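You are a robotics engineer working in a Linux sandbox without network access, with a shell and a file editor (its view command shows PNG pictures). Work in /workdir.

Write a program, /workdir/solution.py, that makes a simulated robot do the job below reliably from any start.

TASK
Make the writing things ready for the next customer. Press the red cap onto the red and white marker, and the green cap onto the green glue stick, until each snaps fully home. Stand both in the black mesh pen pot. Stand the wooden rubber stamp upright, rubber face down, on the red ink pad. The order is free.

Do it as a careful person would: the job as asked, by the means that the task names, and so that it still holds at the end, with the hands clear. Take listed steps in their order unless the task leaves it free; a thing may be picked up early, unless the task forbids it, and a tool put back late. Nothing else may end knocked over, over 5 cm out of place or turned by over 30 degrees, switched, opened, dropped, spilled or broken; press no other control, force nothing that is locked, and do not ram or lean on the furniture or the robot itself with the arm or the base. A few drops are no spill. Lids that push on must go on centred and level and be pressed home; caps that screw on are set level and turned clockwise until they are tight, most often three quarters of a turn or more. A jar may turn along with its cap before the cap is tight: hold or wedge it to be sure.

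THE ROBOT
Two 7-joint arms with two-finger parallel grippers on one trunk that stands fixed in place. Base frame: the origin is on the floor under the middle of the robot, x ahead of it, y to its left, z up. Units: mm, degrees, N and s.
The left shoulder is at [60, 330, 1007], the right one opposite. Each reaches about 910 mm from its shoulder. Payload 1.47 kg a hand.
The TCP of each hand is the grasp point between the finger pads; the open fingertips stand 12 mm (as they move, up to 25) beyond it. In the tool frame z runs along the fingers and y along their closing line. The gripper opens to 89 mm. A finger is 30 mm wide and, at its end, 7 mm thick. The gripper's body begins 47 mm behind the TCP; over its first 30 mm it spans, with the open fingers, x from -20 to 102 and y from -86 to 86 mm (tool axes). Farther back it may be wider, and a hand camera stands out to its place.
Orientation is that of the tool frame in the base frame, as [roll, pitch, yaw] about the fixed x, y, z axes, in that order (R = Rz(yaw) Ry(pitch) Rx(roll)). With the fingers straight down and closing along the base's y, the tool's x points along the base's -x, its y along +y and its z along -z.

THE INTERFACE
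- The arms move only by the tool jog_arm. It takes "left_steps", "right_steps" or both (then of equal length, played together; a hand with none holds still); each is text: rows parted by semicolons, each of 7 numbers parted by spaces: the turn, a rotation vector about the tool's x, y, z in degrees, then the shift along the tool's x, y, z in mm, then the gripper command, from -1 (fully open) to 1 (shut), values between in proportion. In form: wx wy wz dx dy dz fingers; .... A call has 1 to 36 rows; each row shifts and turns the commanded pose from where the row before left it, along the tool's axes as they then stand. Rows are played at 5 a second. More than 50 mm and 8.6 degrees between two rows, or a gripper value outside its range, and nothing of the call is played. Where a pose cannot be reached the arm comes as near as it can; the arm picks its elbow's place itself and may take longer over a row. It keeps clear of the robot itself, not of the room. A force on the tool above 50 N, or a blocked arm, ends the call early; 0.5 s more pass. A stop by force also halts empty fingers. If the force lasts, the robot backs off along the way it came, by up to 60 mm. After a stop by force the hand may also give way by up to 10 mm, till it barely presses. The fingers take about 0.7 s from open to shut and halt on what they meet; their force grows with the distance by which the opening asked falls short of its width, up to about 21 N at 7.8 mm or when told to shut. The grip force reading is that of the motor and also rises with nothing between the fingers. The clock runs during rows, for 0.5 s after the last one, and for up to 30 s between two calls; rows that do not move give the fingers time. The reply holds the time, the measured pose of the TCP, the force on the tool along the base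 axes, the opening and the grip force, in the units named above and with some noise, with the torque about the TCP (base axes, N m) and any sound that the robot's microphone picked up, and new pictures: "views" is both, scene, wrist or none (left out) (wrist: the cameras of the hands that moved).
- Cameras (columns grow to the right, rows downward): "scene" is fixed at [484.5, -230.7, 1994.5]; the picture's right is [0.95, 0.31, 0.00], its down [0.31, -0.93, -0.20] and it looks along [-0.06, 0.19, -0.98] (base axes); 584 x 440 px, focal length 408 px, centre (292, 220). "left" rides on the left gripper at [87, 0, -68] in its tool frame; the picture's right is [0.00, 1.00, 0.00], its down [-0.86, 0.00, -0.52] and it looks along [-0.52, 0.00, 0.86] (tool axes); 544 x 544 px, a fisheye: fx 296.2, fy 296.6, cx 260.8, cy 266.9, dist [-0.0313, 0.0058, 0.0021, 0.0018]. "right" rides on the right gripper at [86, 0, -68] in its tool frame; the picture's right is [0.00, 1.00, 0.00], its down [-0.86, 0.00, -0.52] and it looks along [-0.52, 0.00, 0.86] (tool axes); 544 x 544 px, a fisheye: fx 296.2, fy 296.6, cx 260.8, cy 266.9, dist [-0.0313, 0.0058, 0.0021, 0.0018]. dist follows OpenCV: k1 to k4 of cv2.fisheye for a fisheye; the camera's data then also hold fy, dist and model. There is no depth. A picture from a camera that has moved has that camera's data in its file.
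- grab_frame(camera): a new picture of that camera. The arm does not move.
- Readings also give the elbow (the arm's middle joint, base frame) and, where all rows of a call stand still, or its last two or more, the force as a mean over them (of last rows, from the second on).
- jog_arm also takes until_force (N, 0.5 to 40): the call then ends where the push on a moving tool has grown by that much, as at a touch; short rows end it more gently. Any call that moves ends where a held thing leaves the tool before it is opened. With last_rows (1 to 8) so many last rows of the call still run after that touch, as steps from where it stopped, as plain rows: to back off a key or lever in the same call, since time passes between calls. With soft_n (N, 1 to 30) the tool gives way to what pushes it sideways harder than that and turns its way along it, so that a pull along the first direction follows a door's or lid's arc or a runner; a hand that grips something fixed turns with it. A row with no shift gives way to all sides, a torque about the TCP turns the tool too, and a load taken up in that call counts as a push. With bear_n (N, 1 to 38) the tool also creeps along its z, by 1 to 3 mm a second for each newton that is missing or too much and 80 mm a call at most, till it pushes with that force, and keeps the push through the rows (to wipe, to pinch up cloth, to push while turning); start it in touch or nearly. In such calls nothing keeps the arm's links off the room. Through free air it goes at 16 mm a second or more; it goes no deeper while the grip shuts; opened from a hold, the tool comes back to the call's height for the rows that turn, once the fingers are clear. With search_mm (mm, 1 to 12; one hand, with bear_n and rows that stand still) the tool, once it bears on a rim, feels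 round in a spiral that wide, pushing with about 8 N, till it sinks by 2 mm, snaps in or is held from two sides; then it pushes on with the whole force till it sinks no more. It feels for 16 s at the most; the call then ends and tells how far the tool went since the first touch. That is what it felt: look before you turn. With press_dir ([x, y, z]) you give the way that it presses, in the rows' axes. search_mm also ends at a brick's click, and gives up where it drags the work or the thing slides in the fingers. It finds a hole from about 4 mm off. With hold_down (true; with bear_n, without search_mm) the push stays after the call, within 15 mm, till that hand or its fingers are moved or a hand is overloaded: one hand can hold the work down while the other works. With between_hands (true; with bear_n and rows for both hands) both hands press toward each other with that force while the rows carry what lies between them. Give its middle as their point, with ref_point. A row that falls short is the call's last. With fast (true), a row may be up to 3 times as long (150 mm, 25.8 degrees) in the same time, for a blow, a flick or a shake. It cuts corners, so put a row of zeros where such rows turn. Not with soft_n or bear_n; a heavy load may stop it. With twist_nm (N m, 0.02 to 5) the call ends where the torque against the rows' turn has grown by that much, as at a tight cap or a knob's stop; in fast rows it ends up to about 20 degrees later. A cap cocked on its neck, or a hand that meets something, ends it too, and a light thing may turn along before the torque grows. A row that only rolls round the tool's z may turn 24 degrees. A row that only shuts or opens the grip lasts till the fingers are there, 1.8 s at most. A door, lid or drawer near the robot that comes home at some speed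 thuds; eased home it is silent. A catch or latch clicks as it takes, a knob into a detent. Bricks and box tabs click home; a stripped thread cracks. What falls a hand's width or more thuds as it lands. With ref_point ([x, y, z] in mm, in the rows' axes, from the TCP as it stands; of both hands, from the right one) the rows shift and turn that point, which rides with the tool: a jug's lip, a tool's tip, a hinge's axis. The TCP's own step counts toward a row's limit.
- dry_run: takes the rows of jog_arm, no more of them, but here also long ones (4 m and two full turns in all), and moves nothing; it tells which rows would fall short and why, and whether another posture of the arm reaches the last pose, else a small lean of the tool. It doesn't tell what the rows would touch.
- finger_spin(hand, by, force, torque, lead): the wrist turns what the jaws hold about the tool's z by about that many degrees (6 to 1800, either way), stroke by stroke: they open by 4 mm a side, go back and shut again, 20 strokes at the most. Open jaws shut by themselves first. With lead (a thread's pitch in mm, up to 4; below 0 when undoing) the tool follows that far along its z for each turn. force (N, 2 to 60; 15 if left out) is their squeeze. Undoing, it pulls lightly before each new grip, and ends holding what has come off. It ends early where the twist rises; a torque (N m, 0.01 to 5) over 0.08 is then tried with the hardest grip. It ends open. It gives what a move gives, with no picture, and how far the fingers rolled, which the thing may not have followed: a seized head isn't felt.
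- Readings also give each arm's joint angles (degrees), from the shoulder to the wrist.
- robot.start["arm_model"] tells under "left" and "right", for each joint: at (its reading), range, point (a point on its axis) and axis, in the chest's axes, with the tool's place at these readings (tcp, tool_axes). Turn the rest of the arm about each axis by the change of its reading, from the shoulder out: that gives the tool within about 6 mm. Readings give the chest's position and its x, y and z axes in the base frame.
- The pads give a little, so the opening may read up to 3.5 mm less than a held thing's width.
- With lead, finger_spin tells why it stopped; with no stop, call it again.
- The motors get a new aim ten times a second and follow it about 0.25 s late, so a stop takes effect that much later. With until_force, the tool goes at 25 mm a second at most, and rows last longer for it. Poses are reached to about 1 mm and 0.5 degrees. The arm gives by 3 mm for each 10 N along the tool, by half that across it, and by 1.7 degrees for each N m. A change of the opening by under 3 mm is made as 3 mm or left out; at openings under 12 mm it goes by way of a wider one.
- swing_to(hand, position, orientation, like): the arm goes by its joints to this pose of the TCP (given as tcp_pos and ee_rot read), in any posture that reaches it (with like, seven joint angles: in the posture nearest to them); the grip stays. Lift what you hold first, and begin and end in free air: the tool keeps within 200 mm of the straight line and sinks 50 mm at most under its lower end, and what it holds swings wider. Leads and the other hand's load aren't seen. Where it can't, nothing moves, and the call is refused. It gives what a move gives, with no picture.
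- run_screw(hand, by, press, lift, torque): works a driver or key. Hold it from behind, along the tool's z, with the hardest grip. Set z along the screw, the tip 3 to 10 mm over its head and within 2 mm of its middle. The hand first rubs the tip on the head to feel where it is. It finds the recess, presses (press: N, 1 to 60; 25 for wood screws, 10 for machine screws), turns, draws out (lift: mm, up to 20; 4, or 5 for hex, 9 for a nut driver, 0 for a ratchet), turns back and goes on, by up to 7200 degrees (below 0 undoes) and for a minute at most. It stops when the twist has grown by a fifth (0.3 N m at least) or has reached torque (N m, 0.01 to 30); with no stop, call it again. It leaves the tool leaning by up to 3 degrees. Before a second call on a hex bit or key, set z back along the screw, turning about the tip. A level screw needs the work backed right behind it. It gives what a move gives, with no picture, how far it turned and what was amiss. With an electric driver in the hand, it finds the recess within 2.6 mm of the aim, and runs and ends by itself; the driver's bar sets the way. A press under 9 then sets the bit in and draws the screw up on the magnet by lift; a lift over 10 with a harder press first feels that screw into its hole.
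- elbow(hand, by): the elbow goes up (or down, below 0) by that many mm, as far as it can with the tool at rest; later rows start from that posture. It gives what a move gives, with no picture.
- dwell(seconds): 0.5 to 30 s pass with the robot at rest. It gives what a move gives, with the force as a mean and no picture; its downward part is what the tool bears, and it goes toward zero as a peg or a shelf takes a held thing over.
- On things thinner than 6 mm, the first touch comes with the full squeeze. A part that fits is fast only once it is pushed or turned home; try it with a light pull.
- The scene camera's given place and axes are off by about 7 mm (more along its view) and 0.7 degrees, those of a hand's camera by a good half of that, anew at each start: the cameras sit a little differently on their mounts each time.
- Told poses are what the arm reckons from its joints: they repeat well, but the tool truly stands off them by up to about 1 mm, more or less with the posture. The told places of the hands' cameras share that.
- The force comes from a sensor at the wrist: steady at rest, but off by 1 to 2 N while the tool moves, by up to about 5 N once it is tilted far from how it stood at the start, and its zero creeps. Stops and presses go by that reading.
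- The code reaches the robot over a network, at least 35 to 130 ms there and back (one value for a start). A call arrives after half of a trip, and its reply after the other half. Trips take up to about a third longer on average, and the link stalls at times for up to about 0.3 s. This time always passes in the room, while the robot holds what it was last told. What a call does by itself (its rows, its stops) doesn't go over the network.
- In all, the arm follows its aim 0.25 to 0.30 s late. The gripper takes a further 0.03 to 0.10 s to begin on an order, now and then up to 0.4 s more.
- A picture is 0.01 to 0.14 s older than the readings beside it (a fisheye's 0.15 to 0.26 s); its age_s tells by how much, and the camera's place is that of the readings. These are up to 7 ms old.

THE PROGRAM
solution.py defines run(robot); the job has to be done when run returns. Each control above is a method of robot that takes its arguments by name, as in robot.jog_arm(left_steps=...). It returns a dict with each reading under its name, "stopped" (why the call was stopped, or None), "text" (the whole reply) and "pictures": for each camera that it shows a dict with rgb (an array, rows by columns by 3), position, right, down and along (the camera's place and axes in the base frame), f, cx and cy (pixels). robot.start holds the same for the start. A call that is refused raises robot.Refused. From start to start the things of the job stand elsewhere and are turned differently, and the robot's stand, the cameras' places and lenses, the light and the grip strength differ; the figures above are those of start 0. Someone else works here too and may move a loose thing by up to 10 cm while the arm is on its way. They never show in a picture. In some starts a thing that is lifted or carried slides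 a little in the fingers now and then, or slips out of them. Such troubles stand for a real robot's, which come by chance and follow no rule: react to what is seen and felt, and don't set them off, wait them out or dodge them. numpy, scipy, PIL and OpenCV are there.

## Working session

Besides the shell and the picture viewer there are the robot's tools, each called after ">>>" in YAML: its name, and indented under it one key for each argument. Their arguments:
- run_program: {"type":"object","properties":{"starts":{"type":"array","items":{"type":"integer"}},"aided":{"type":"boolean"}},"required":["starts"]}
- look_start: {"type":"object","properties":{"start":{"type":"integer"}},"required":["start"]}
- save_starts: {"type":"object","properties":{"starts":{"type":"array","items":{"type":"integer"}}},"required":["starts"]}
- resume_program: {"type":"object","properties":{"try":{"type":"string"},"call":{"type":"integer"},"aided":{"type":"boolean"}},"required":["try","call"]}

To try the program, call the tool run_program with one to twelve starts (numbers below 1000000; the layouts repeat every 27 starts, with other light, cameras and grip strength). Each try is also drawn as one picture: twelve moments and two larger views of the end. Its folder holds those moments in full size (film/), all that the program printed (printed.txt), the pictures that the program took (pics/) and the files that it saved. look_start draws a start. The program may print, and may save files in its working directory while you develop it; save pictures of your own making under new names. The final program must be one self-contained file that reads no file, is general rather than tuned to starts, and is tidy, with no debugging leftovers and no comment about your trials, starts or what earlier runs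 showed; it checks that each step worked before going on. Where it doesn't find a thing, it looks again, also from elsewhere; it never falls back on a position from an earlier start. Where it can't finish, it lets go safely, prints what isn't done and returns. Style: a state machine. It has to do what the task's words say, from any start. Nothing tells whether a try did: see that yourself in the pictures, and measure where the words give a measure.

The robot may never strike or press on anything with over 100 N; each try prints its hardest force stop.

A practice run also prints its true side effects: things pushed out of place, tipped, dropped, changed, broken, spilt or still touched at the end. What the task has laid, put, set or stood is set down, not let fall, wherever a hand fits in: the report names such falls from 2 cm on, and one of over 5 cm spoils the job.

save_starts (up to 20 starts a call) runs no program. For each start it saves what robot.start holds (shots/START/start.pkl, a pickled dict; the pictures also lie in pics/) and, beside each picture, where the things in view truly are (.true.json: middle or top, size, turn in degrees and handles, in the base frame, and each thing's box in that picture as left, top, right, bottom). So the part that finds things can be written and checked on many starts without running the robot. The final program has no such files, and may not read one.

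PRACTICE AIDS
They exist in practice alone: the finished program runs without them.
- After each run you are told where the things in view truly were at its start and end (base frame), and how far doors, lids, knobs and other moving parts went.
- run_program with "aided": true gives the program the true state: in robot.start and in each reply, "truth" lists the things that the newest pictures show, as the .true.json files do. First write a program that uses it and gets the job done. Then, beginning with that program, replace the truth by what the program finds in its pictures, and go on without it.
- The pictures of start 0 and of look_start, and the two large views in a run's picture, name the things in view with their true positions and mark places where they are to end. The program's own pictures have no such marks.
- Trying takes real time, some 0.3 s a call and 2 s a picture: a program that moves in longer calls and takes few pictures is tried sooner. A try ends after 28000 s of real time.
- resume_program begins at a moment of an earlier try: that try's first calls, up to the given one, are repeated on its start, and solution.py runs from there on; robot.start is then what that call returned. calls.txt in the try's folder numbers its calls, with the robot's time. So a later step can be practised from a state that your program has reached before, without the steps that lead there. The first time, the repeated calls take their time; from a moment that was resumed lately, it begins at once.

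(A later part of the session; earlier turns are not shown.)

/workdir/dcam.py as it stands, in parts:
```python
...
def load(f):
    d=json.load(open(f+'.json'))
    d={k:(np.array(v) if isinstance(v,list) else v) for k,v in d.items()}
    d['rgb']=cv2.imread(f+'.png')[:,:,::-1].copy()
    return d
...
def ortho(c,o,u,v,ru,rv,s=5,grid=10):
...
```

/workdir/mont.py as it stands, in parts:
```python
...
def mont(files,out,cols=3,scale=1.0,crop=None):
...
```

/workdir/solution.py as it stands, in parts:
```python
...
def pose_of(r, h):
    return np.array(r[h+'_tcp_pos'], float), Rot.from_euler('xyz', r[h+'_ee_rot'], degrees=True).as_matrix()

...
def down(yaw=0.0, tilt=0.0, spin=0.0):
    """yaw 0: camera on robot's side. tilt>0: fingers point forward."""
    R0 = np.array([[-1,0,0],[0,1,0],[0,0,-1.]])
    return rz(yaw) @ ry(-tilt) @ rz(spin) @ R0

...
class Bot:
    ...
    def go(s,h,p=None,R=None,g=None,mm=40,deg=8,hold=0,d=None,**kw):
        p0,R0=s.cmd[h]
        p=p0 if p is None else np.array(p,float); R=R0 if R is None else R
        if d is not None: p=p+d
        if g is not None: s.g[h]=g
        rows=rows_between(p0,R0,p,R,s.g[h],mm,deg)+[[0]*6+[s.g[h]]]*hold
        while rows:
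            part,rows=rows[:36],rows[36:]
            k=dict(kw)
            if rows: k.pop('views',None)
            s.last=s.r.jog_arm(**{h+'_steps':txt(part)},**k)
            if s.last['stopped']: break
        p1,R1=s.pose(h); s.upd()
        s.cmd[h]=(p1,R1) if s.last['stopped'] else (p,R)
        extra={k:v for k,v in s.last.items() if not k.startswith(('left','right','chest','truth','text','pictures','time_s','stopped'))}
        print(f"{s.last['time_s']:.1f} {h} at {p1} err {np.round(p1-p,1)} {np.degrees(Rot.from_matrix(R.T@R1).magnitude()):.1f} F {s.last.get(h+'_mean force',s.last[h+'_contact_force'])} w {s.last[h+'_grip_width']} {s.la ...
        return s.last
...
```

>>> run_program:
  starts: [1]
  aided: true

```text
start 1: the program ran to its end; ended at 41 s after 26 calls; force stops 0; side effects: marker/cap is still touched; picture: runs/007_start1/film.png
truly, at the start (base frame, mm): marker middle [487.0, 100.0, 919.0], turned -90.0 degrees; pen pot middle [596.0, -46.0, 959.0], turned -99.0 degrees; glue stick middle [572.0, -255.0, 954.0], turned 0.0 degrees; rubber stamp middle [895.0, -261.0, 949.0], turned -129.0 degrees; ink pad middle [767.0, -82.0, 917.0], turned 92.0 degrees; glue stick cap middle [480.0, -250.0, 925.0], turned -90.0 degrees; marker cap middle [470.0, 200.0, 932.0], turned -90.0 degrees
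truly, at the end (base frame, mm): marker middle [487.0, 100.0, 919.0], turned -90.0 degrees; pen pot middle [596.0, -46.0, 959.0], turned -99.0 degrees; glue stick middle [572.0, -255.0, 954.0], turned 0.0 degrees; rubber stamp middle [895.0, -261.0, 949.0], turned -129.0 degrees; ink pad middle [767.0, -82.0, 917.0], turned 92.0 degrees; marker cap middle [451.0, -115.0, 1286.0], turned -90.0 degrees; glue stick cap middle [480.0, -250.0, 925.0], turned -90.0 degrees; ink pad lid middle [695.0, -84.0, 936.0], turned to 150.0 degrees (shut 0.0, open 150.0)
truly, parts that move: ink pad lid turns from 0 (shut) to 150 (open) degrees: 150 at the start, 150 to 150 on the way, 150 at the end
3.0 left at [ 449.6  150.8 1201. ] err [-0.4  0.8  1. ] 0.1 F [-0.2, 0.1, 0.2] w 88.8 0.0 stop None {}
6.6 right at [ 400.5 -249.5 1249.6] err [ 0.5  0.5 -0.4] 0.2 F [0.0, 0.1, -0.1] w 88.8 0.1 stop None {}
11.1 right at [ 450.4 -249.8 1250.1] err [0.4 0.2 0.1] 0.2 F [0.0, -0.1, 0.1] w 88.8 0.1 stop None {}
13.5 right at [ 449.7 -150.2 1279.7] err [-0.3 -0.2 -0.3] 0.1 F [0.74, 0.38, -0.45] w 88.8 0.1 stop None {}
14.5 left at [ 449.7   99.9 1220.8] err [-0.3 -0.1  0.8] 0.1 F [0.0, 0.4, 0.0] w 88.8 0.2 stop None {}
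15.9 left at [ 449.6  100.  1220.8] err [-0.4  0.   0.8] 0.1 F [-0.22, 0.08, -0.05] w 88.8 0.1 stop None {}
17.8 left at [ 449.7  100.  1220.7] err [-0.3  0.   0.7] 0.1 F [-0.21, 0.07, -0.05] w 44.8 0.0 stop None {}
19.6 left at [ 449.7  100.  1220.7] err [-0.3  0.   0.7] 0.1 F [-0.2, 0.06, -0.05] w 0.0 18.6 stop None {}
22.7 left at [ 450.2   99.9 1220.6] err [ 0.2 -0.1  0.6] 0.3 F [0.3, 0.5, 0.2] w 0.0 18.7 stop None {}
24.7 left at [ 450.    99.7 1220.6] err [ 0.  -0.3  0.6] 0.2 F [0.21, 0.2, -0.12] w 88.8 0.0 stop None {}
26.6 left at [ 450.    99.7 1220.6] err [ 0.  -0.3  0.6] 0.2 F [0.22, 0.2, -0.11] w 45.1 0.1 stop None {}
28.5 left at [ 450.    99.7 1220.6] err [ 0.  -0.3  0.6] 0.2 F [0.19, 0.21, -0.11] w 0.0 17.7 stop None {}
30.0 left at [ 469.9  199.5 1100.9] err [-0.1 -0.5  0.9] 0.2 F [-0.5, -0.3, -0.1] w 45.1 0.1 stop None {}
32.2 left at [469.5 199.4 957.9] err [-0.5 -0.6  0.9] 0.1 F [0.33, 0.12, -0.23] w 45.1 0.2 stop None {}
33.8 left at [469.5 199.4 958. ] err [-0.5 -0.6  1. ] 0.1 F [0.18, 0.15, 0.07] w 17.6 22.9 stop None {}
36.0 left at [ 470.1  199.9 1257.2] err [ 0.1 -0.1  0.2] 0.1 F [0.1, 0.1, 0.0] w 17.6 23.0 stop None {}
39.2 left at [ 450.5  -50.5 1290.3] err [ 0.5 -0.5  0.3] 0.2 F [-0.37, -0.47, 0.6] w 17.6 23.6 stop None {}
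40.5 left at [ 450.2  -89.9 1290.7] err [0.2 0.1 0.7] 0.2 F [-0.25, -0.77, 0.25] w 17.6 23.0 stop None {}
```

```bash
cd /workdir; R=$(ls -d runs/* | tail -1); cut -c1-170 $R/printed.txt | tail -4; ls $R; cat > t.py <<E
import pickle
from dcam import *; from mont import mont
L=pickle.load(open('$R/grip.pkl','rb'))
ims=[]
for i in (0,3,4,5):
    (p,R),w,c=L[i]
    u=R[:,0] if i<3 else R[:,1]
    ims.append(ortho(c,p,u,R[:,2],(-110,130) if i<3 else (-100,100),(-260,40),s=2.2,grid=20))
cv2.imwrite('v/m.png',np.hstack(ims))
mont([L[-1][2]['rgb'][:,:,::-1],L[-2][2]['rgb'][:,:,::-1]],'v/m2.png',2)
E
python3 t.py
```

```text
33.8 left at [469.5 199.4 958. ] err [-0.5 -0.6  1. ] 0.1 F [0.18, 0.15, 0.07] w 17.6 22.9 stop None {}
36.0 left at [ 470.1  199.9 1257.2] err [ 0.1 -0.1  0.2] 0.1 F [0.1, 0.1, 0.0] w 17.6 23.0 stop None {}
39.2 left at [ 450.5  -50.5 1290.3] err [ 0.5 -0.5  0.3] 0.2 F [-0.37, -0.47, 0.6] w 17.6 23.6 stop None {}
40.5 left at [ 450.2  -89.9 1290.7] err [0.2 0.1 0.7] 0.2 F [-0.25, -0.77, 0.25] w 17.6 23.0 stop None {}
calls.txt
film
film.png
grip.pkl
pics
printed.txt
solution.py
```

View /workdir/v/m.png

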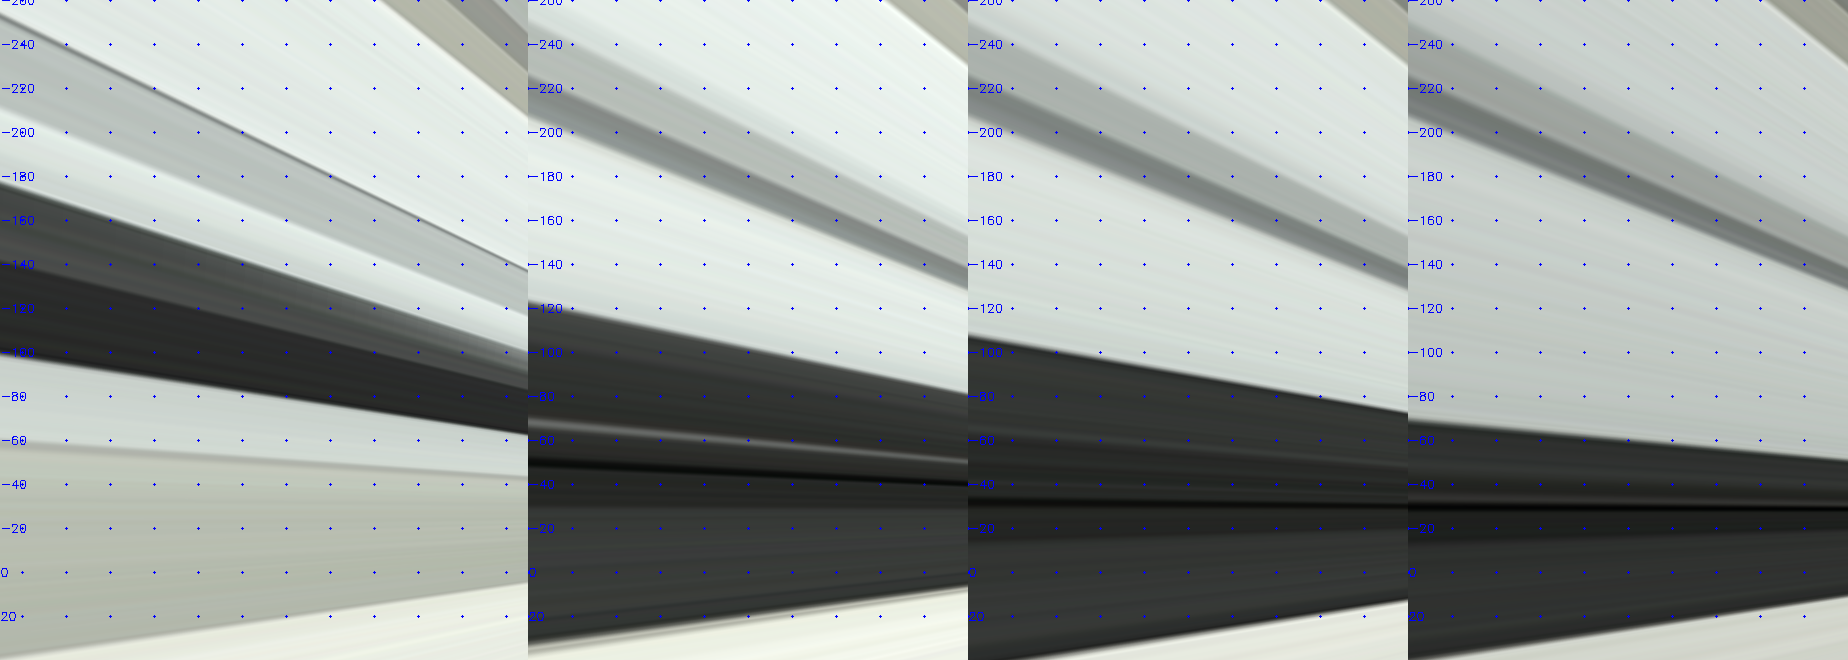

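View /workdir/v/m2.png

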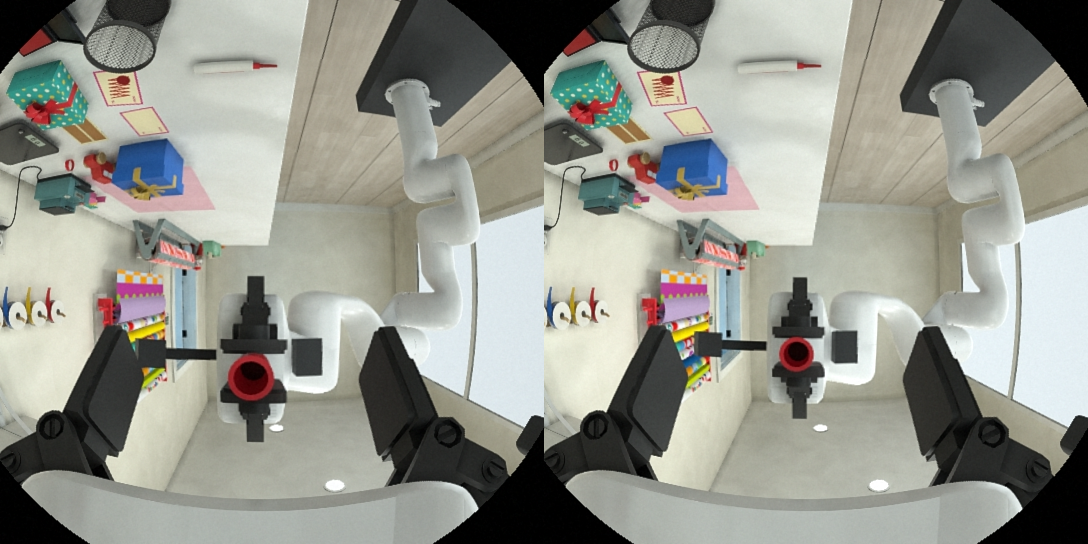

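```bash
cd /workdir; R=$(ls -d runs/* | tail -1); cat > t.py <<E
import pickle
from dcam import *; from mont import mont
L=pickle.load(open('$R/grip.pkl','rb'))
ims=[]
for i in (5,0,1,2):
    (p,R),w,c=L[i]
    u=R[:,0] if i>=3 else R[:,1]
    ims.append(ortho(c,p,u,R[:,2],(-110,130) if i>=3 else (-100,100),(-260,40),s=2.2,grid=20))
cv2.imwrite('v/m.png',np.hstack(ims))
E
python3 t.py
```

```text
(no output)
```

View /workdir/v/m.png

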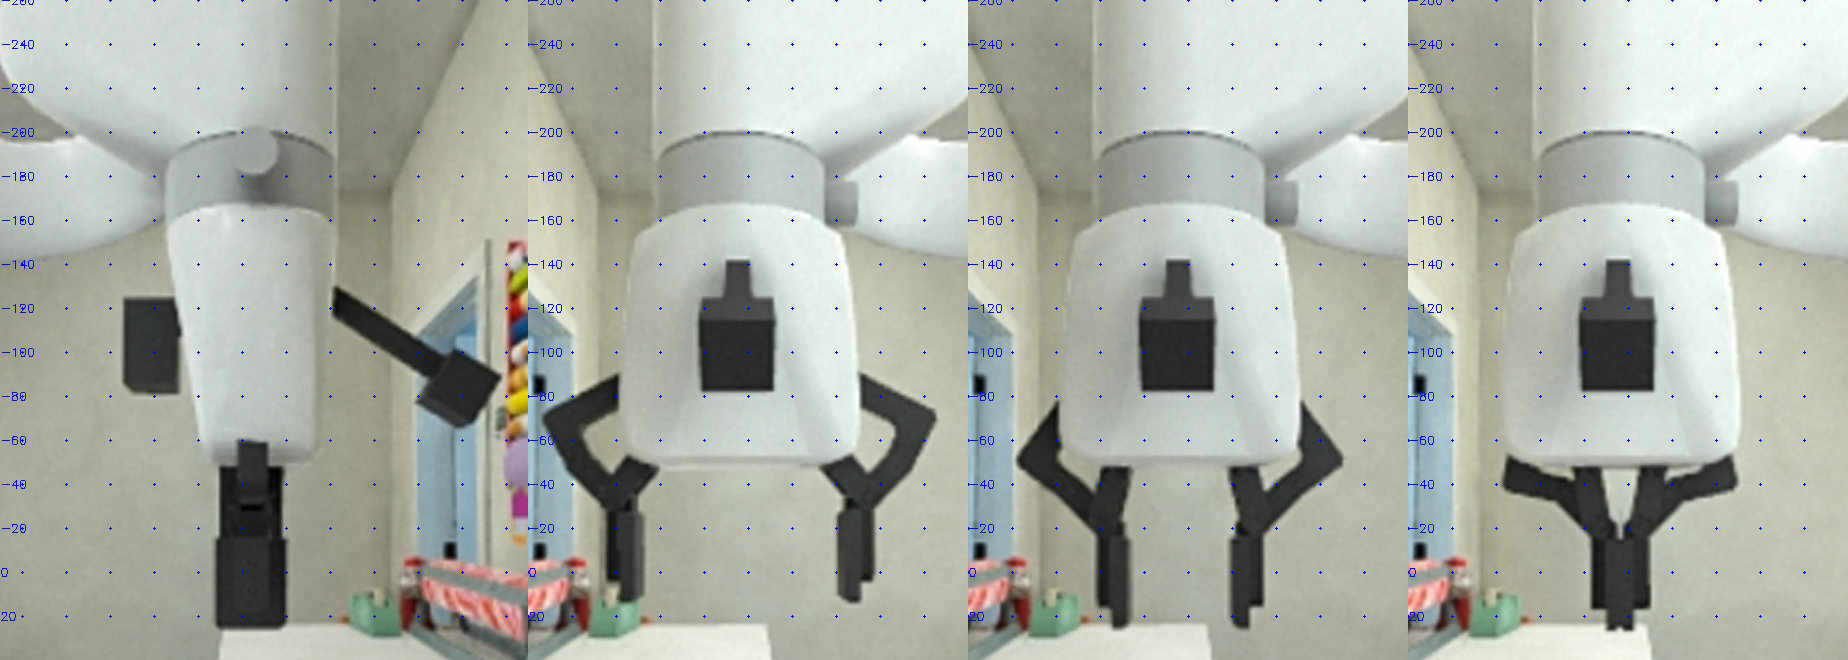

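```bash
mkdir -p /workdir/src; cd /workdir
cat > src/a_motion.py <<'E'
import itertools
from dataclasses import dataclass, replace

import cv2
import numpy as np
from scipy import ndimage
from scipy.spatial import cKDTree
from scipy.spatial.transform import Rotation

UP = np.array([0.0, 0.0, 1.0])


class Retry(Exception):
    """A step did not work; the job goes on from a fresh look."""


# --------------------------------------------------------------------------
# Geometry
# --------------------------------------------------------------------------

def wrap(angle, period=360.0):
    return (angle + period / 2) % period - period / 2


def unit(v):
    return v / np.maximum(np.linalg.norm(v, axis=-1, keepdims=True), 1e-9)


def heading(azimuth):
    a = np.radians(azimuth)
    return np.array([np.cos(a), np.sin(a), 0.0])


def bearing(v):
    return float(np.degrees(np.arctan2(v[1], v[0])))


def gap(a, b):
    """Distance between two points, seen from above."""
    return float(np.hypot(a[0] - b[0], a[1] - b[1]))


def turn(rotvec):
    """Rotation matrix of a rotation vector in degrees."""
    return cv2.Rodrigues(np.radians(np.asarray(rotvec, float)))[0]


@dataclass(frozen=True)
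class Pose:
    """A tool pose whose closing line is level.

    The camera sits on the side that `azimuth` names, and the fingers lean
    that way by `tilt` from straight down.
    """
    at: np.ndarray
    azimuth: float
    tilt: float

    @property
    def axes(self):
        ahead = heading(self.azimuth)
        c, s = np.cos(np.radians(self.tilt)), np.sin(np.radians(self.tilt))
        across = np.array([ahead[1], -ahead[0], 0.0])
        return np.column_stack([c * ahead + s * UP, across, s * ahead - c * UP])

    def moved(self, shift):
        return replace(self, at=self.at + shift)

    def raised(self, height):
        return self.moved(height * UP)

    def towards(self, other, part):
        return Pose(self.at + part * (other.at - self.at),
                    self.azimuth + part * (other.azimuth - self.azimuth),
                    self.tilt + part * (other.tilt - self.tilt))


def subdivide(path, mm, degrees):
    """The poses after the first of a path, in steps no larger than given."""
    poses = []
    for a, b in zip(path, path[1:]):
        angle = np.hypot(b.azimuth - a.azimuth, b.tilt - a.tilt)
        steps = max(np.linalg.norm(b.at - a.at) / mm, angle / degrees)
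        count = int(np.ceil(steps - 1e-6))
        poses += [a.towards(b, (i + 1) / count) for i in range(count)]
    return poses


# --------------------------------------------------------------------------
# The arms
# --------------------------------------------------------------------------

WIDE_OPEN = 89.0
FINGER_HALF_WIDTH = 15.0
WRIST_BEHIND, WRIST_ASIDE = 247.0, 76.0
UPPER_ARM, FOREARM = 298.0, 351.0
WRIST_NEAR, WRIST_FAR = 200.0, 636.0
MAX_ROLL = 150.0
MAX_ROWS = 36


def fingertip(opening):
    """How far the fingertips stand beyond the TCP at this opening."""
    return float(np.interp(opening, [0, 25, 45, 65, 89], [24.5, 24.2, 22.5, 19, 12]))


def gripper_spheres(opening):
    """The gripper as spheres (x, y, z, radius) in the tool frame."""
    tip, half = fingertip(opening), opening / 2
    knuckle = np.interp(opening, [0, 45, 89], [-44, -52, -70])
    spheres = [(93, 0, -81, 21), (55, 0, -110, 10), (-45, 0, -90, 19), (-45, 0, -112, 19),
               (0, 0, -69, 22), (0, 0, -175, 42), (0, 0, -215, 44), (0, 0, -255, 46)]
    for s in (-1, 1):
        spheres += [(x, s * (half + 3.5), tip - 3.5, 3.5) for x in (-12, -4, 4, 12)]
        spheres += [(x, s * (half + 6.5), tip - z, 7.5) for x in (-8, 8) for z in (15, 27, 39)]
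        spheres += [(0, s * (half + 13 + 31 * k), (1 - k) * (tip - 45) + k * knuckle, 9)
                    for k in (0, 0.33, 0.67, 1)]
        spheres += [(x, s * y, -57, 10) for x in (-12, 12) for y in (14, 42)]
        spheres += [(0, s * 30, -69, 22), (0, s * 22, -100, 30), (0, s * 14, -135, 37)]
    return np.array(spheres, float)


class Arm:
    """One arm: its readings, its commanded pose and its moves."""

    def __init__(self, robot, side):
        self.robot, self.side = robot, side
        self.reply = robot.start
        model = robot.start["arm_model"][side]
        chest = np.array(robot.start["chest axes"], float).T
        self.shoulder = chest @ model["point"][0] + robot.start["chest position"]
        self.outward = np.sign(self.shoulder[1])
        self.asked_opening = WIDE_OPEN
        roll = model["at"][-1] * model["axis"][-1][2]
        self._adopt_reading(self.radial(self.frame[0]) + roll)

    # Readings

    @property
    def frame(self):
        """Measured position and axes of the tool."""
        angles = self.reply[self.side + "_ee_rot"]
        return (np.array(self.reply[self.side + "_tcp_pos"], float),
                Rotation.from_euler("xyz", angles, degrees=True).as_matrix())

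    @property
    def opening(self):
        return self.reply[self.side + "_grip_width"]

    @property
    def force(self):
        now = self.reply[self.side + "_contact_force"]
        return np.array(self.reply.get(self.side + "_mean force", now), float)

    def _adopt_reading(self, near_azimuth):
        """Take the measured pose for the commanded one."""
        at, axes = self.frame
        azimuth = near_azimuth + wrap(bearing(axes[:, 1]) + 90 - near_azimuth)
        self.pose = Pose(at, azimuth, float(np.degrees(np.arctan2(axes[2, 0], -axes[2, 2]))))
        self._axes = axes

    # Reach

    def radial(self, point):
        return bearing(point - self.shoulder)

    def facing(self, at, azimuth, tilt):
        """A pose whose azimuth is counted the way the wrist can roll to it."""
        radial = self.radial(at)
        return Pose(np.array(at, float), radial + wrap(azimuth - radial), float(tilt))

    def wrist(self, pose):
        along = pose.axes[:, 2]
        out = heading(self.radial(pose.at))
        return pose.at - WRIST_BEHIND * along - WRIST_ASIDE * unit(out - (out @ along) * along)

    def reaches(self, pose, spare=0.0):
        wrist = self.wrist(pose) - self.shoulder
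        return (WRIST_NEAR <= np.linalg.norm(wrist) <= WRIST_FAR - spare
                and wrist @ heading(self.radial(pose.at)) > 70
                and abs(pose.azimuth - self.radial(pose.at)) <= MAX_ROLL)

    def within_reach(self, pose):
        """The pose, drawn towards the shoulder as far as the arm's length demands."""
        while (np.linalg.norm(self.wrist(pose) - self.shoulder) > WRIST_FAR
               and gap(pose.at, self.shoulder) > 300):
            pose = pose.moved(-5 * heading(self.radial(pose.at)))
        return pose

    def spheres(self, pose, in_tool):
        """Spheres that ride with the tool, and those of the arm, in the base frame."""
        wrist = self.wrist(pose)
        length = min(np.linalg.norm(wrist - self.shoulder), UPPER_ARM + FOREARM - 1)
        line = unit(wrist - self.shoulder)
        foot = (UPPER_ARM ** 2 - FOREARM ** 2 + length ** 2) / (2 * length)
        rise = np.sqrt(max(UPPER_ARM ** 2 - foot ** 2, 0.0))
        elbow = self.shoulder + foot * line + rise * unit(UP - line[2] * line)
        links = [(*(wrist + k * (elbow - wrist)), 52) for k in np.linspace(0, 1, 6)]
        hand = np.column_stack([in_tool[:, :3] @ pose.axes.T + pose.at, in_tool[:, 3]])
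        return np.vstack([hand, links])

    def can_follow(self, path):
        """Whether the controller would follow this path from the present pose."""
        poses = subdivide([self.pose, *path], 400, 40)[:MAX_ROWS]
        if not poses:
            return True
        try:
            reply = self.robot.dry_run(**{self.side + "_steps": self._rows(poses)})
        except self.robot.Refused:
            return False
        return self.side + " hand would fall short" not in reply

    # Moves

    def _rows(self, poses):
        at, axes, rows = self.pose.at, self._axes, []
        grip = np.clip(1 - 2 * self.asked_opening / WIDE_OPEN, -1, 1)
        for pose in poses:
            spin = Rotation.from_matrix(axes.T @ pose.axes).as_rotvec(degrees=True)
            rows.append(" ".join(f"{v:.3f}" for v in (*spin, *axes.T @ (pose.at - at), grip)))
            at, axes = pose.at, pose.axes
        return "; ".join(rows)

    def _play(self, poses, **options):
        """Play one row a pose; returns why the arm stopped early, or None."""
        for first in range(0, len(poses), MAX_ROWS):
            part = poses[first:first + MAX_ROWS]
            self.reply = self.robot.jog_arm(**{self.side + "_steps": self._rows(part)}, **options)
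            stopped = self.reply["stopped"]
            if stopped:
                at = self.frame[0]
                line = subdivide([self.pose, *part], 1.0, 0.5) or [self.pose]
                nearest = min(line, key=lambda pose: self._miss(pose))
                self._adopt_reading(nearest.azimuth)
                if np.linalg.norm(nearest.at - at) < 2.5 and "as was asked" in stopped:
                    self.pose = replace(nearest, at=nearest.at + (at[2] - nearest.at[2]) * UP)
                    self._axes = self.pose.axes
                return stopped
            self.pose, self._axes = part[-1], part[-1].axes
        return None

    def _miss(self, pose):
        """How far the tool is from a pose, a degree counting as a millimetre."""
        at, axes = self.frame
        cosine = np.clip((np.trace(axes.T @ pose.axes) - 1) / 2, -1, 1)
        return np.linalg.norm(at - pose.at) + np.degrees(np.arccos(cosine))

    def move(self, *path, step=40.0):
        """Move through free air along a path and come to rest at its end."""
        poses = subdivide([self.pose, *path], step, 7.5)
        if len(poses) > 1:
            poses.insert(0, self.pose.towards(poses[0], 0.35))
            poses.insert(-1, poses[-2].towards(poses[-1], 0.65))
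        stopped = self._play(poses + [path[-1]])
        if stopped:
            raise Retry(f"the {self.side} arm stopped: {stopped}")
        if self._miss(self.pose) > 8:
            self._adopt_reading(self.pose.azimuth)
            raise Retry(f"the {self.side} arm fell short")

    def settle(self, pose):
        """Move to a pose close by and take out what the arm misses it by."""
        self.move(pose, step=15)
        for _ in range(2):
            miss = self.frame[0] - pose.at
            if np.linalg.norm(miss) < 0.4:
                break
            self.pose = pose.moved(miss)
            self.move(pose)

    def feel_down(self, depth, force=3.0, step=4.0):
        """Go straight down until something is touched; returns whether it was."""
        poses = subdivide([self.pose, self.pose.raised(-depth)], step, 7.5)
        stopped = self._play(poses, until_force=force)
        if stopped and "as was asked" not in stopped:
            raise Retry(f"the {self.side} arm stopped: {stopped}")
        return bool(stopped)

    def push(self, shift):
        """Shift the commanded pose while the tool bears on something."""
        poses = subdivide([self.pose, self.pose.moved(shift)], 5.0, 7.5)
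        stopped = self._play(poses + [poses[-1]] * 2)
        if stopped:
            raise Retry(f"the {self.side} arm stopped: {stopped}")

    def grip(self, opening):
        """Drive the fingers to an opening and give them time to get there."""
        self.asked_opening = opening
        self._play([self.pose] * 3)
E
cat > src/c_room.py <<'E'
class Room:
    """What a hand has to keep clear of."""

    def __init__(self, table, solid, clutter):
        self.table = table
        self.solid = cKDTree(solid) if len(solid) else None
        self.clutter = cKDTree(clutter) if len(clutter) else None

    def clearance(self, arm, poses, in_tool):
        """Least distances to the job's things and to the clutter along these poses."""
        spheres = np.vstack([arm.spheres(pose, in_tool) for pose in poses])
        result = []
        for tree in (self.solid, self.clutter):
            if tree is None:
                result.append(100.0)
            else:
                distance = tree.query(spheres[:, :3], distance_upper_bound=110)[0]
                result.append(min(100.0, float(np.min(distance - spheres[:, 3]))))
        return result

    def route(self, arm, start, goal, in_tool):
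        """The lowest path over everything from one pose to another."""
        best, best_room = None, -np.inf
        for level in np.arange(min(start.at[2], goal.at[2]), self.table + 330, 20):
            via = [arm.within_reach(pose.raised(max(level - pose.at[2], 0))) for pose in (start, goal)]
            room = min(self.clearance(arm, subdivide(via, 15, 8) + via[:1], in_tool))
            if room > best_room + 1:
                best, best_room = [*via, goal], room
            if room >= 20:
                break
        return best
E
cat > exp5.py <<'E'
import pickle
LOG=[]
SHAPE={'marker':(9,127),'glue stick':(12.5,89),'marker cap':(9,45),'glue stick cap':(12.5,31),'pen pot':(40,98),'rubber stamp':(32,78),'ink pad':(65,14),'ink pad lid':(60,45),'tumbler':(40,92),'desk bell':(42,60)}
class Spy:
    def __init__(s,robot):
        s.r=robot; s.start=robot.start; s.Refused=robot.Refused; s.T={}; s.note(robot.start,'start',{})
    def note(s,r,name,kw):
        for t in r.get('truth',[]):
            o=s.T.get(t['name'])
            if o and t['name'] in SHAPE and np.linalg.norm(np.array(o['centre'])-t['centre'])>4 and t['name'] not in s.held:
                print('   MOVED',t['name'],o['centre'],t['centre'],t.get('yaw'),t.get('tilt'),'t',r.get('time_s'),r.get('left_tcp_pos'),r.get('right_tcp_pos'))
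            s.T[t['name']]=t
        if r.get('stopped') and 'as was asked' not in r['stopped']: print('   STOP',r['stopped'])
        if r.get('heard'): print('   HEARD',r['heard'])
        if s.held and 'time_s' in r:
            h=s.hand; p=np.array(r[h+'_tcp_pos']); R=Rotation.from_euler('xyz',r[h+'_ee_rot'],degrees=True).as_matrix()
            t=s.T[s.held[0]]; rel=R.T@(np.array(t['centre'])-p)
            if s.rel is not None and np.linalg.norm(rel-s.rel)>1.8: print('   SLID',s.held,np.round(s.rel,1),np.round(rel,1),'tilt',t['tilt'],'w',r[h+'_grip_width'],'t',r['time_s'],p)
            if s.rel is None or np.linalg.norm(rel-s.rel)>1.8: s.rel=rel
    held=();rel=None
    def hold(s,hand,*names): s.hand=hand; s.held=names; s.rel=None
    def __getattr__(s,n):
        def f(**kw):
            r=getattr(s.r,n)(**kw); s.note(r,n,kw); return r
        return f
    def foot(s,n):
        t=s.T[n]; return np.array([*t['centre'][:2],910.0])
def room(S,without=()):
    pts=[]
    for n,(r,h) in SHAPE.items():
        if n in S.T and n not in without:
            t=S.T[n]; c=t['centre']
            z0,z1=t.get('foot_top_z',(910,955))
            if n=='marker' and t['tilt']>45: r=60
            pts+=[(c[0]+r*k*np.cos(a),c[1]+r*k*np.sin(a),z) for a in np.arange(0,6.28,0.2) for z in np.linspace(z0,z1,12) for k in (0.5,1)]
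    return Room(910,np.array(pts),[])
def shot(S,arm,tag,cam=None):
    r=S.grab_frame(camera=cam or arm.side)
    LOG.append(dict(tag=tag,cam=cam or arm.side,pic=r['pictures'][cam or arm.side],truth=dict(S.T),reply={k:v for k,v in r.items() if k not in('pictures','truth','text')},last={k:v for k,v in arm.reply.items() if k not in('pictures','truth','text')}))
def go(S,arm,goal,load=0,without=()):
    sp=gripper_spheres(max(arm.opening,0))
    if load: sp=np.vstack([sp,[(*(np.array([0,0,12])+arm.pose.axes.T@(-UP*d)),30 if 'rubber stamp' in without else 12) for d in np.linspace(0,load-10,5)]])
    arm.move(*room(S,without).route(arm,arm.pose,goal,sp))
def pinch(arm,pt,az,tilt):
    p=arm.facing(pt,az,tilt); return p.moved(-12*p.axes[:,2])
def choose(S,arms,src,dst,w,without,up=(45,45),turn_by=None):
    rm=room(S,without); out=[]
    for arm in arms:
        for tilt in (0,12,24,36,48,58,66):
            ends=[]
            for pt,u in zip((src,dst),up):
                c=[]
                for rel in range(-150,151,15):
                    if tilt and abs(rel)>60: continue
                    p=pinch(arm,pt,arm.radial(pt)+rel,tilt)
                    if arm.reaches(p) and arm.reaches(p.raised(u)):
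                        cl=min(rm.clearance(arm,[p,p.raised(20)],gripper_spheres(w)))
                        c.append((abs(rel)*0.05+max(0,20-cl)*3,p))
                ends.append(c)
            for (c1,p1),(c2,p2) in itertools.product(*ends):
                mis=0 if turn_by is None else max(0,abs(wrap(p2.azimuth-p1.azimuth-turn_by,180))-10)*0.5
                out.append((c1+c2+tilt*0.5+mis,arm,p1,p2))
    out.sort(key=lambda c:c[0]); c=out[0]
    print('  choose',round(c[0],1),c[1].side,c[2],c[3])
    return c[1:]
def park(S,arm):
    go(S,arm,arm.facing([400,430*arm.outward,1250],15*arm.outward,31))
def use(S,arms,arm):
    for a in arms:
        if a is not arm and gap(a.pose.at,[400,430*a.outward])>5: park(S,a)
def pick(S,arm,name,p,w,names=()):
    arm.asked_opening=WIDE_OPEN
    f0=np.array(S.T[name]['centre'])
    go(S,arm,p.raised(50))
    shot(S,arm,'hover '+name)
    d=np.array(S.T[name]['centre'])-f0
    if np.linalg.norm(d)>3: raise Retry('moved')
    arm.grip(w); arm.move(p,step=20); shot(S,arm,'at '+name)
    d=np.array(S.T[name]['centre'])-f0
    if np.linalg.norm(d)>3: arm.move(p.raised(60)); raise Retry('moved')
    arm.grip(0); print('  width',arm.opening)
    S.hold(arm.side,name,*names); arm.grip(0)
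    arm.move(p.raised(25),step=15); shot(S,arm,'held '+name)
def drop(S,arm,w,up=60):
    S.hold(None); arm.grip(w); arm.move(arm.pose.raised(up),step=20)
def stamp(S,arms):
    k=S.foot('rubber stamp')+61*UP; d=S.foot('ink pad')+(14+61)*UP
    arm,p1,p2=choose(S,arms,k,d,55,['rubber stamp'],(70,60),S.T['ink pad']['yaw']-S.T['rubber stamp']['yaw'])
    use(S,arms,arm); pick(S,arm,'rubber stamp',p1,55)
    go(S,arm,p2.raised(45),61,['rubber stamp']); shot(S,arm,'over pad')
    arm.move(p2.raised(12).moved(S.foot('ink pad')+75*UP-d)); t=arm.feel_down(25); print('  touch',t,arm.frame[0][2]-p2.at[2])
    drop(S,arm,55); shot(S,arm,'stamp done')
def cap(S,arms,name,h,top,seat,pin,w):
    c=S.foot(name+' cap')+pin*UP; d=S.foot(name)+(seat+pin)*UP
    arm,p1,p2=choose(S,arms,c,d,w,[name,name+' cap'],(50,top-seat+15))
    use(S,arms,arm); pick(S,arm,name+' cap',p1,w)
    go(S,arm,p2.raised(top-seat+22),pin,[name+' cap']); shot(S,arm,'over '+name)
    off=S.foot(name)-S.foot(name+' cap'); arm.settle(arm.pose.moved(off-10*UP)); shot(S,arm,'over2 '+name)
    S.hold(arm.side,name+' cap')
    t=arm.feel_down(top-seat+35); print('  touch',t,arm.frame[0][2]-p2.at[2],S.T[name+' cap']['foot_top_z'])
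    drop(S,arm,w,45); shot(S,arm,'capped '+name)
    arm.grip(0)
    t=S.foot(name)+(seat+h+12)*UP; p=arm.pose; tip=24.5*p.axes[:,2]-(15*p.axes[:,0] if p.tilt>3 else 0)
    arm.settle(replace(p,at=t-tip)); arm.feel_down(25); z0=arm.frame[0][2]
    for i in range(14):
        arm.push(-2.5*UP)
        if arm.reply.get('heard') or arm.force[2]>42: break
    print('  pressed',arm.force,arm.frame[0][2]-z0,S.T[name+' cap']['foot_top_z'])
    arm.push((2.5*i+8)*UP); arm.move(arm.pose.raised(30)); arm.grip(89); shot(S,arm,'pressed '+name)
def pot(S,arms,name,L,pin,w,off):
    c=S.foot(name)+(L-pin)*UP; P=S.foot('pen pot'); d=P+(7+L-pin)*UP
    arm,p1,p2=choose(S,arms,c,d,w,[name,name+' cap','pen pot','glue stick','glue stick cap'],(40,105))
    use(S,arms,arm); pick(S,arm,name+' cap',p1,w,[name])
    o=-9*heading(p2.azimuth) if off is None else -20*unit(S.foot('glue stick')-P)
    go(S,arm,p2.moved(o).raised(108),L-pin,[name,name+' cap']); shot(S,arm,'over pot '+name)
    arm.move(arm.pose.moved(S.foot('pen pot')-P)); arm.move(arm.pose.raised(-15)); t=arm.feel_down(110,step=5); print('  touch',t,arm.frame[0][2]-p2.at[2],S.T[name]['foot_top_z'])
    drop(S,arm,w-14); shot(S,arm,'in pot '+name)
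def stand(S,arms):
    arm=arms[0]; use(S,arms,arm); t=S.T['marker']; az=t['yaw']+90; c=np.array(t['centre'])
    if t['tilt']<20: return
    p=Pose(c+heading(az)*(63.5-62-6.7)+20.4*UP,az,45)
    pick(S,arm,'marker',p,42)
    rm=room(S,['marker']); best=[]
    for x in range(380,560,30):
        for y in range(0,330,30):
            for rel in range(-90,91,30):
                q=arm.facing([x,y,978.7],arm.radial(np.array([x,y,0]))+rel,-45)
                if arm.reaches(q.moved(50*heading(q.azimuth)+50*UP)) and (az==0 or x>y+420):
                    sp=np.vstack([gripper_spheres(60),[(-10,0,30,70)]])
                    best.append((gap(q.at,c)*0.05+abs(rel)*0.05+max(0,30-min(rm.clearance(arm,[q],sp))),q))
    q=min(best,key=lambda b:b[0])[1]; print('  stand',q)
    arm.move(p.raised(110)); arm.move(q.raised(100)); arm.move(q.raised(15)); shot(S,arm,'upright marker')
    t=arm.feel_down(35,2,3); print('  touch',t,arm.frame[0][2]-q.at[2],S.T['marker']['tilt'])
    S.hold(None); arm.grip(45); arm.move(arm.pose.moved(50*heading(q.azimuth)+50*UP),step=15); shot(S,arm,'stood marker'); arm.move(arm.within_reach(arm.pose.raised(70)))
def survey(S,arms,tag):
    for a in arms: a.asked_opening=89; park(S,a); shot(S,a,tag+' park')
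    shot(S,arms[0],tag,'scene')
    for a in arms:
        for p,t in (([680,230*a.outward,1190],38),([470,90*a.outward,1200],31)):
            p=np.array(p,float); a.move(a.facing(p,a.radial(p)*0.5,t)); shot(S,a,tag)
        park(S,a)
def run(robot):
    S=Spy(robot); arms=[Arm(S,'left'),Arm(S,'right')]
    try:
        survey(S,arms,'survey')
        for f in (lambda:stamp(S,arms),lambda:cap(S,arms,'glue stick',31,89,67.5,23,48),lambda:pot(S,arms,'glue stick',97,7,48,None),
                  lambda:stand(S,arms),lambda:cap(S,arms,'marker',45,127,91.3,30,42),lambda:pot(S,arms,'marker',135,16,42,1)):
            for k in range(2):
                try:
                    print('STEP',arms[0].reply['time_s'],arms[1].reply['time_s']); f(); break
                except (Retry,IndexError,ValueError) as e:
                    print('RETRY',repr(e)); S.hold(None)
                    for a in arms:
                        a.grip(50)
                        try: a.move(a.within_reach(a.pose.raised(max(0,1130-a.pose.at[2])+1))); a.grip(89); shot(S,a,'retry')
                        except Retry as e: print(e)
                    if 'moved' not in str(e): break
        survey(S,arms,'final')
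    finally:
        pickle.dump(LOG,open('log.pkl','wb'))
        for n in SHAPE:
            if n in S.T: print('END',n,S.T[n]['centre'],S.T[n].get('yaw'),S.T[n].get('tilt'))
E
cat src/a_motion.py src/c_room.py exp5.py > solution.py
```

```text
(no output)
```

>>> run_program:
  starts: [1]
  aided: true

```text
start 1: the program crashed; ended at 0 s after 0 calls; force stops 0; side effects: none; picture: runs/008_start1/film.png
truly, at the start (base frame, mm): marker middle [487.0, 100.0, 919.0], turned -90.0 degrees; pen pot middle [596.0, -46.0, 959.0], turned -99.0 degrees; glue stick middle [572.0, -255.0, 954.0], turned 0.0 degrees; rubber stamp middle [895.0, -261.0, 949.0], turned -129.0 degrees; ink pad middle [767.0, -82.0, 917.0], turned 92.0 degrees; glue stick cap middle [480.0, -250.0, 925.0], turned -90.0 degrees; marker cap middle [470.0, 200.0, 932.0], turned -90.0 degrees
truly, at the end (base frame, mm): marker middle [487.0, 100.0, 919.0], turned -90.0 degrees; pen pot middle [596.0, -46.0, 959.0], turned -99.0 degrees; glue stick middle [572.0, -255.0, 954.0], turned 0.0 degrees; rubber stamp middle [895.0, -261.0, 949.0], turned -129.0 degrees; ink pad middle [767.0, -82.0, 917.0], turned 92.0 degrees; glue stick cap middle [480.0, -250.0, 925.0], turned -90.0 degrees; marker cap middle [470.0, 200.0, 932.0], turned -90.0 degrees
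END marker [487.0, 100.0, 919.0] -90.0 90
END glue stick [572.0, -255.0, 954.0] 0.0 0
END marker cap [470.0, 200.0, 932.0] -90.0 0
END glue stick cap [480.0, -250.0, 925.0] -90.0 0
END pen pot [596.0, -46.0, 959.0] -99.0 0
END rubber stamp [895.0, -261.0, 949.0] -129.0 0
END ink pad [767.0, -82.0, 917.0] 92.0 0
Traceback (most recent call last):
  File "solution.py", line 465, in run
    survey(S,arms,'survey')
    ~~~~~~^^^^^^^^^^^^^^^^^
  File "solution.py", line 456, in survey
    for a in arms: a.asked_opening=89; park(S,a); shot(S,a,tag+' park')
                                       ~~~~^^^^^
  File "solution.py", line 387, in park
    go(S,arm,arm.facing([400,430*arm.outward,1250],15*arm.outward,31))
    ~~^^^^^^^^^^^^^^^^^^^^^^^^^^^^^^^^^^^^^^^^^^^^^^^^^^^^^^^^^^^^^^^^
  File "solution.py", line 363, in go
    arm.move(*room(S,without).route(arm,arm.pose,goal,sp))
    ~~~~~~~~^^^^^^^^^^^^^^^^^^^^^^^^^^^^^^^^^^^^^^^^^^^^^^
TypeError: <run_path>.Arm.move() argument after * must be an iterable, not NoneType
```

```bash
cd /workdir; cut -c1-220 $(ls -d runs/* | tail -1)/printed.txt
```

```text
END marker [487.0, 100.0, 919.0] -90.0 90
END glue stick [572.0, -255.0, 954.0] 0.0 0
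END marker cap [470.0, 200.0, 932.0] -90.0 0
END glue stick cap [480.0, -250.0, 925.0] -90.0 0
END pen pot [596.0, -46.0, 959.0] -99.0 0
END rubber stamp [895.0, -261.0, 949.0] -129.0 0
END ink pad [767.0, -82.0, 917.0] 92.0 0
Traceback (most recent call last):
  File "solution.py", line 465, in run
    survey(S,arms,'survey')
    ~~~~~~^^^^^^^^^^^^^^^^^
  File "solution.py", line 456, in survey
    for a in arms: a.asked_opening=89; park(S,a); shot(S,a,tag+' park')
                                       ~~~~^^^^^
  File "solution.py", line 387, in park
    go(S,arm,arm.facing([400,430*arm.outward,1250],15*arm.outward,31))
    ~~^^^^^^^^^^^^^^^^^^^^^^^^^^^^^^^^^^^^^^^^^^^^^^^^^^^^^^^^^^^^^^^^
  File "solution.py", line 363, in go
    arm.move(*room(S,without).route(arm,arm.pose,goal,sp))
    ~~~~~~~~^^^^^^^^^^^^^^^^^^^^^^^^^^^^^^^^^^^^^^^^^^^^^^
TypeError: <run_path>.Arm.move() argument after * must be an iterable, not NoneType
```

```bash
cd /workdir; sed -i 's/for level in np.arange(min(start.at\[2\], goal.at\[2\]), self.table + 330, 20):/lowest = min(start.at[2], goal.at[2])\n        for level in np.arange(lowest, max(self.table + 330, lowest + 1), 20):/' src/c_room.py; cat src/a_motion.py src/c_room.py exp5.py > solution.py
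```

```text
(no output)
```

>>> run_program:
  starts: [1]
  aided: true

```text
start 1: the program ran to its end; ended at 247 s after 173 calls; force stops 0; side effects: none; picture: runs/009_start1/film.png
truly, at the start (base frame, mm): marker middle [487.0, 100.0, 919.0], turned -90.0 degrees; pen pot middle [596.0, -46.0, 959.0], turned -99.0 degrees; glue stick middle [572.0, -255.0, 954.0], turned 0.0 degrees; rubber stamp middle [895.0, -261.0, 949.0], turned -129.0 degrees; ink pad middle [767.0, -82.0, 917.0], turned 92.0 degrees; glue stick cap middle [480.0, -250.0, 925.0], turned -90.0 degrees; marker cap middle [470.0, 200.0, 932.0], turned -90.0 degrees
truly, at the end (base frame, mm): marker middle [482.0, 80.0, 973.0], turned -141.0 degrees; pen pot middle [596.0, -46.0, 959.0], turned -99.0 degrees; glue stick middle [589.0, -50.0, 958.0], turned 19.0 degrees; rubber stamp middle [768.0, -83.0, 963.0], turned -84.0 degrees; ink pad middle [767.0, -82.0, 917.0], turned 92.0 degrees; box lid middle [725.0, 410.0, 1005.0], turned -86.0 degrees; bell plunger middle [710.0, -410.0, 966.0], slid to -0.0 (shut 0.0, open 4.0); gift box middle [725.0, 410.0, 958.0], turned -86.0 degrees; desk bell middle [710.0, -410.0, 933.0], turned -90.0 degrees
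truly, parts that move: bell plunger slides from 0 (shut) to 4 (open) mm: -0 at the start, -0 to -0 on the way, -0 at the end; toy car front wheels turns from 0 (shut) to 360 (open) degrees: -0 at the start, -0 to -0 on the way, -0 at the end; ink pad lid turns from 0 (shut) to 150 (open) degrees: 150 at the start, 150 to 150 on the way, 150 at the end; top right unit drawer slides from 0 (shut) to 475 (open) mm: 0 at the start, 0 to 0 on the way, 0 at the end; candy scale tare button slides from 0 (shut) to 2 (open) mm: -0 at the start, -0 to -0 on the way, -0 at the end
6728]), azimuth=19.724334552196087, tilt=48.0) Pose(at=array([763.1368012 , -90.03752104, 993.02956728]), azimuth=64.32894009735281, tilt=48.0)
  width 31.2
  touch True -0.02956727630635214
STEP 22.2 52.6
  choose 0.0 right Pose(at=array([ 480., -250.,  945.]), azimuth=10.784222655144706, tilt=0.0) Pose(at=array([ 572. , -255. , 1012.5]), azimuth=8.333922168547057, tilt=0.0)
  width 24.0
  touch True 8.399999999999977 [986.0, 1017.0]
   MOVED glue stick cap [573.0, -255.0, 1001.0] [572.0, -255.0, 993.0] -93.0 0 t 74.6 [399.5, 430.3, 1249.5] [572.3, -254.2, 1020.9]
   HEARD snap
  pressed [-3.49 -0.89 18.81] -1.400000000000091 [976.0, 1008.0]
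STEP 22.2 95.2
  choose 6.0 right Pose(at=array([ 570.53130492, -255.36093164, 1011.73777121]), azimuth=8.31790628026059, tilt=12.0) Pose(at=array([ 593.79536316,  -47.16803401, 1018.73777121]), azimuth=27.91499608713761, tilt=12.0)
  width 24.0
  touch True -3.337771208805748 [914.0, 1003.0]
STEP 22.2 118.2
  width 17.6
  stand Pose(at=array([500. ,  90. , 978.7]), azimuth=31.3871314155476, tilt=-45.0)
   SLID ('marker',) [-9.9 -0.2 18.2] [-7.9 -0.1 19.6] tilt 1 w 17.6 t 139.1 [ 498.7   91.  1077.2]
  touch True 3.2999999999999545 1
STEP 148.1 121.9
  choose 0.0 left Pose(at=array([470., 200., 952.]), azimuth=-17.59355826488193, tilt=0.0) Pose(at=array([ 481. ,   80. , 1043.3]), azimuth=-30.705603182358214, tilt=0.0)
  width 17.3
  touch True 8.600000000000136 [1010.0, 1055.0]
  pressed [-1.89  1.53 45.24] -0.6000000000001364 [1009.0, 1055.0]
STEP 196.2 121.9
  choose 6.0 right Pose(at=array([ 480.21044143,   78.26155035, 1040.73777121]), azimuth=44.17003571898819, tilt=12.0) Pose(at=array([ 593.79536316,  -47.16803401, 1047.73777121]), azimuth=27.91499608713761, tilt=12.0)
  width 17.6
   SLID ('marker cap', 'marker') [4.5 1.4 8.3] [3.1 1.  6.2] tilt 3 w 17.3 t 211.8 [ 479.3   77.7 1064.4]
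  touch False -17.137771208805816 [910.0, 1037.0]
   MOVED marker cap [615.0, -36.0, 1025.0] [612.0, -40.0, 936.0] -131.0 0 t 223.1 [400.1, 429.5, 1251.2] [610.9, -37.0, 1030.8]
   HEARD thud
END marker [482.0, 80.0, 973.0] -141.0 0
END glue stick [589.0, -50.0, 958.0] 19.0 0
END marker cap [611.0, -40.0, 936.0] -131.0 0
END glue stick cap [589.0, -50.0, 996.0] -74.0 0
END pen pot [596.0, -46.0, 959.0] -99.0 0
END rubber stamp [768.0, -83.0, 963.0] -84.0 0
END ink pad [767.0, -82.0, 917.0] 92.0 0
END ink pad lid [695.0, -84.0, 936.0] None None
END tumbler [840.0, -420.0, 956.0] -90.0 0
END desk bell [710.0, -410.0, 933.0] -90.0 0
```

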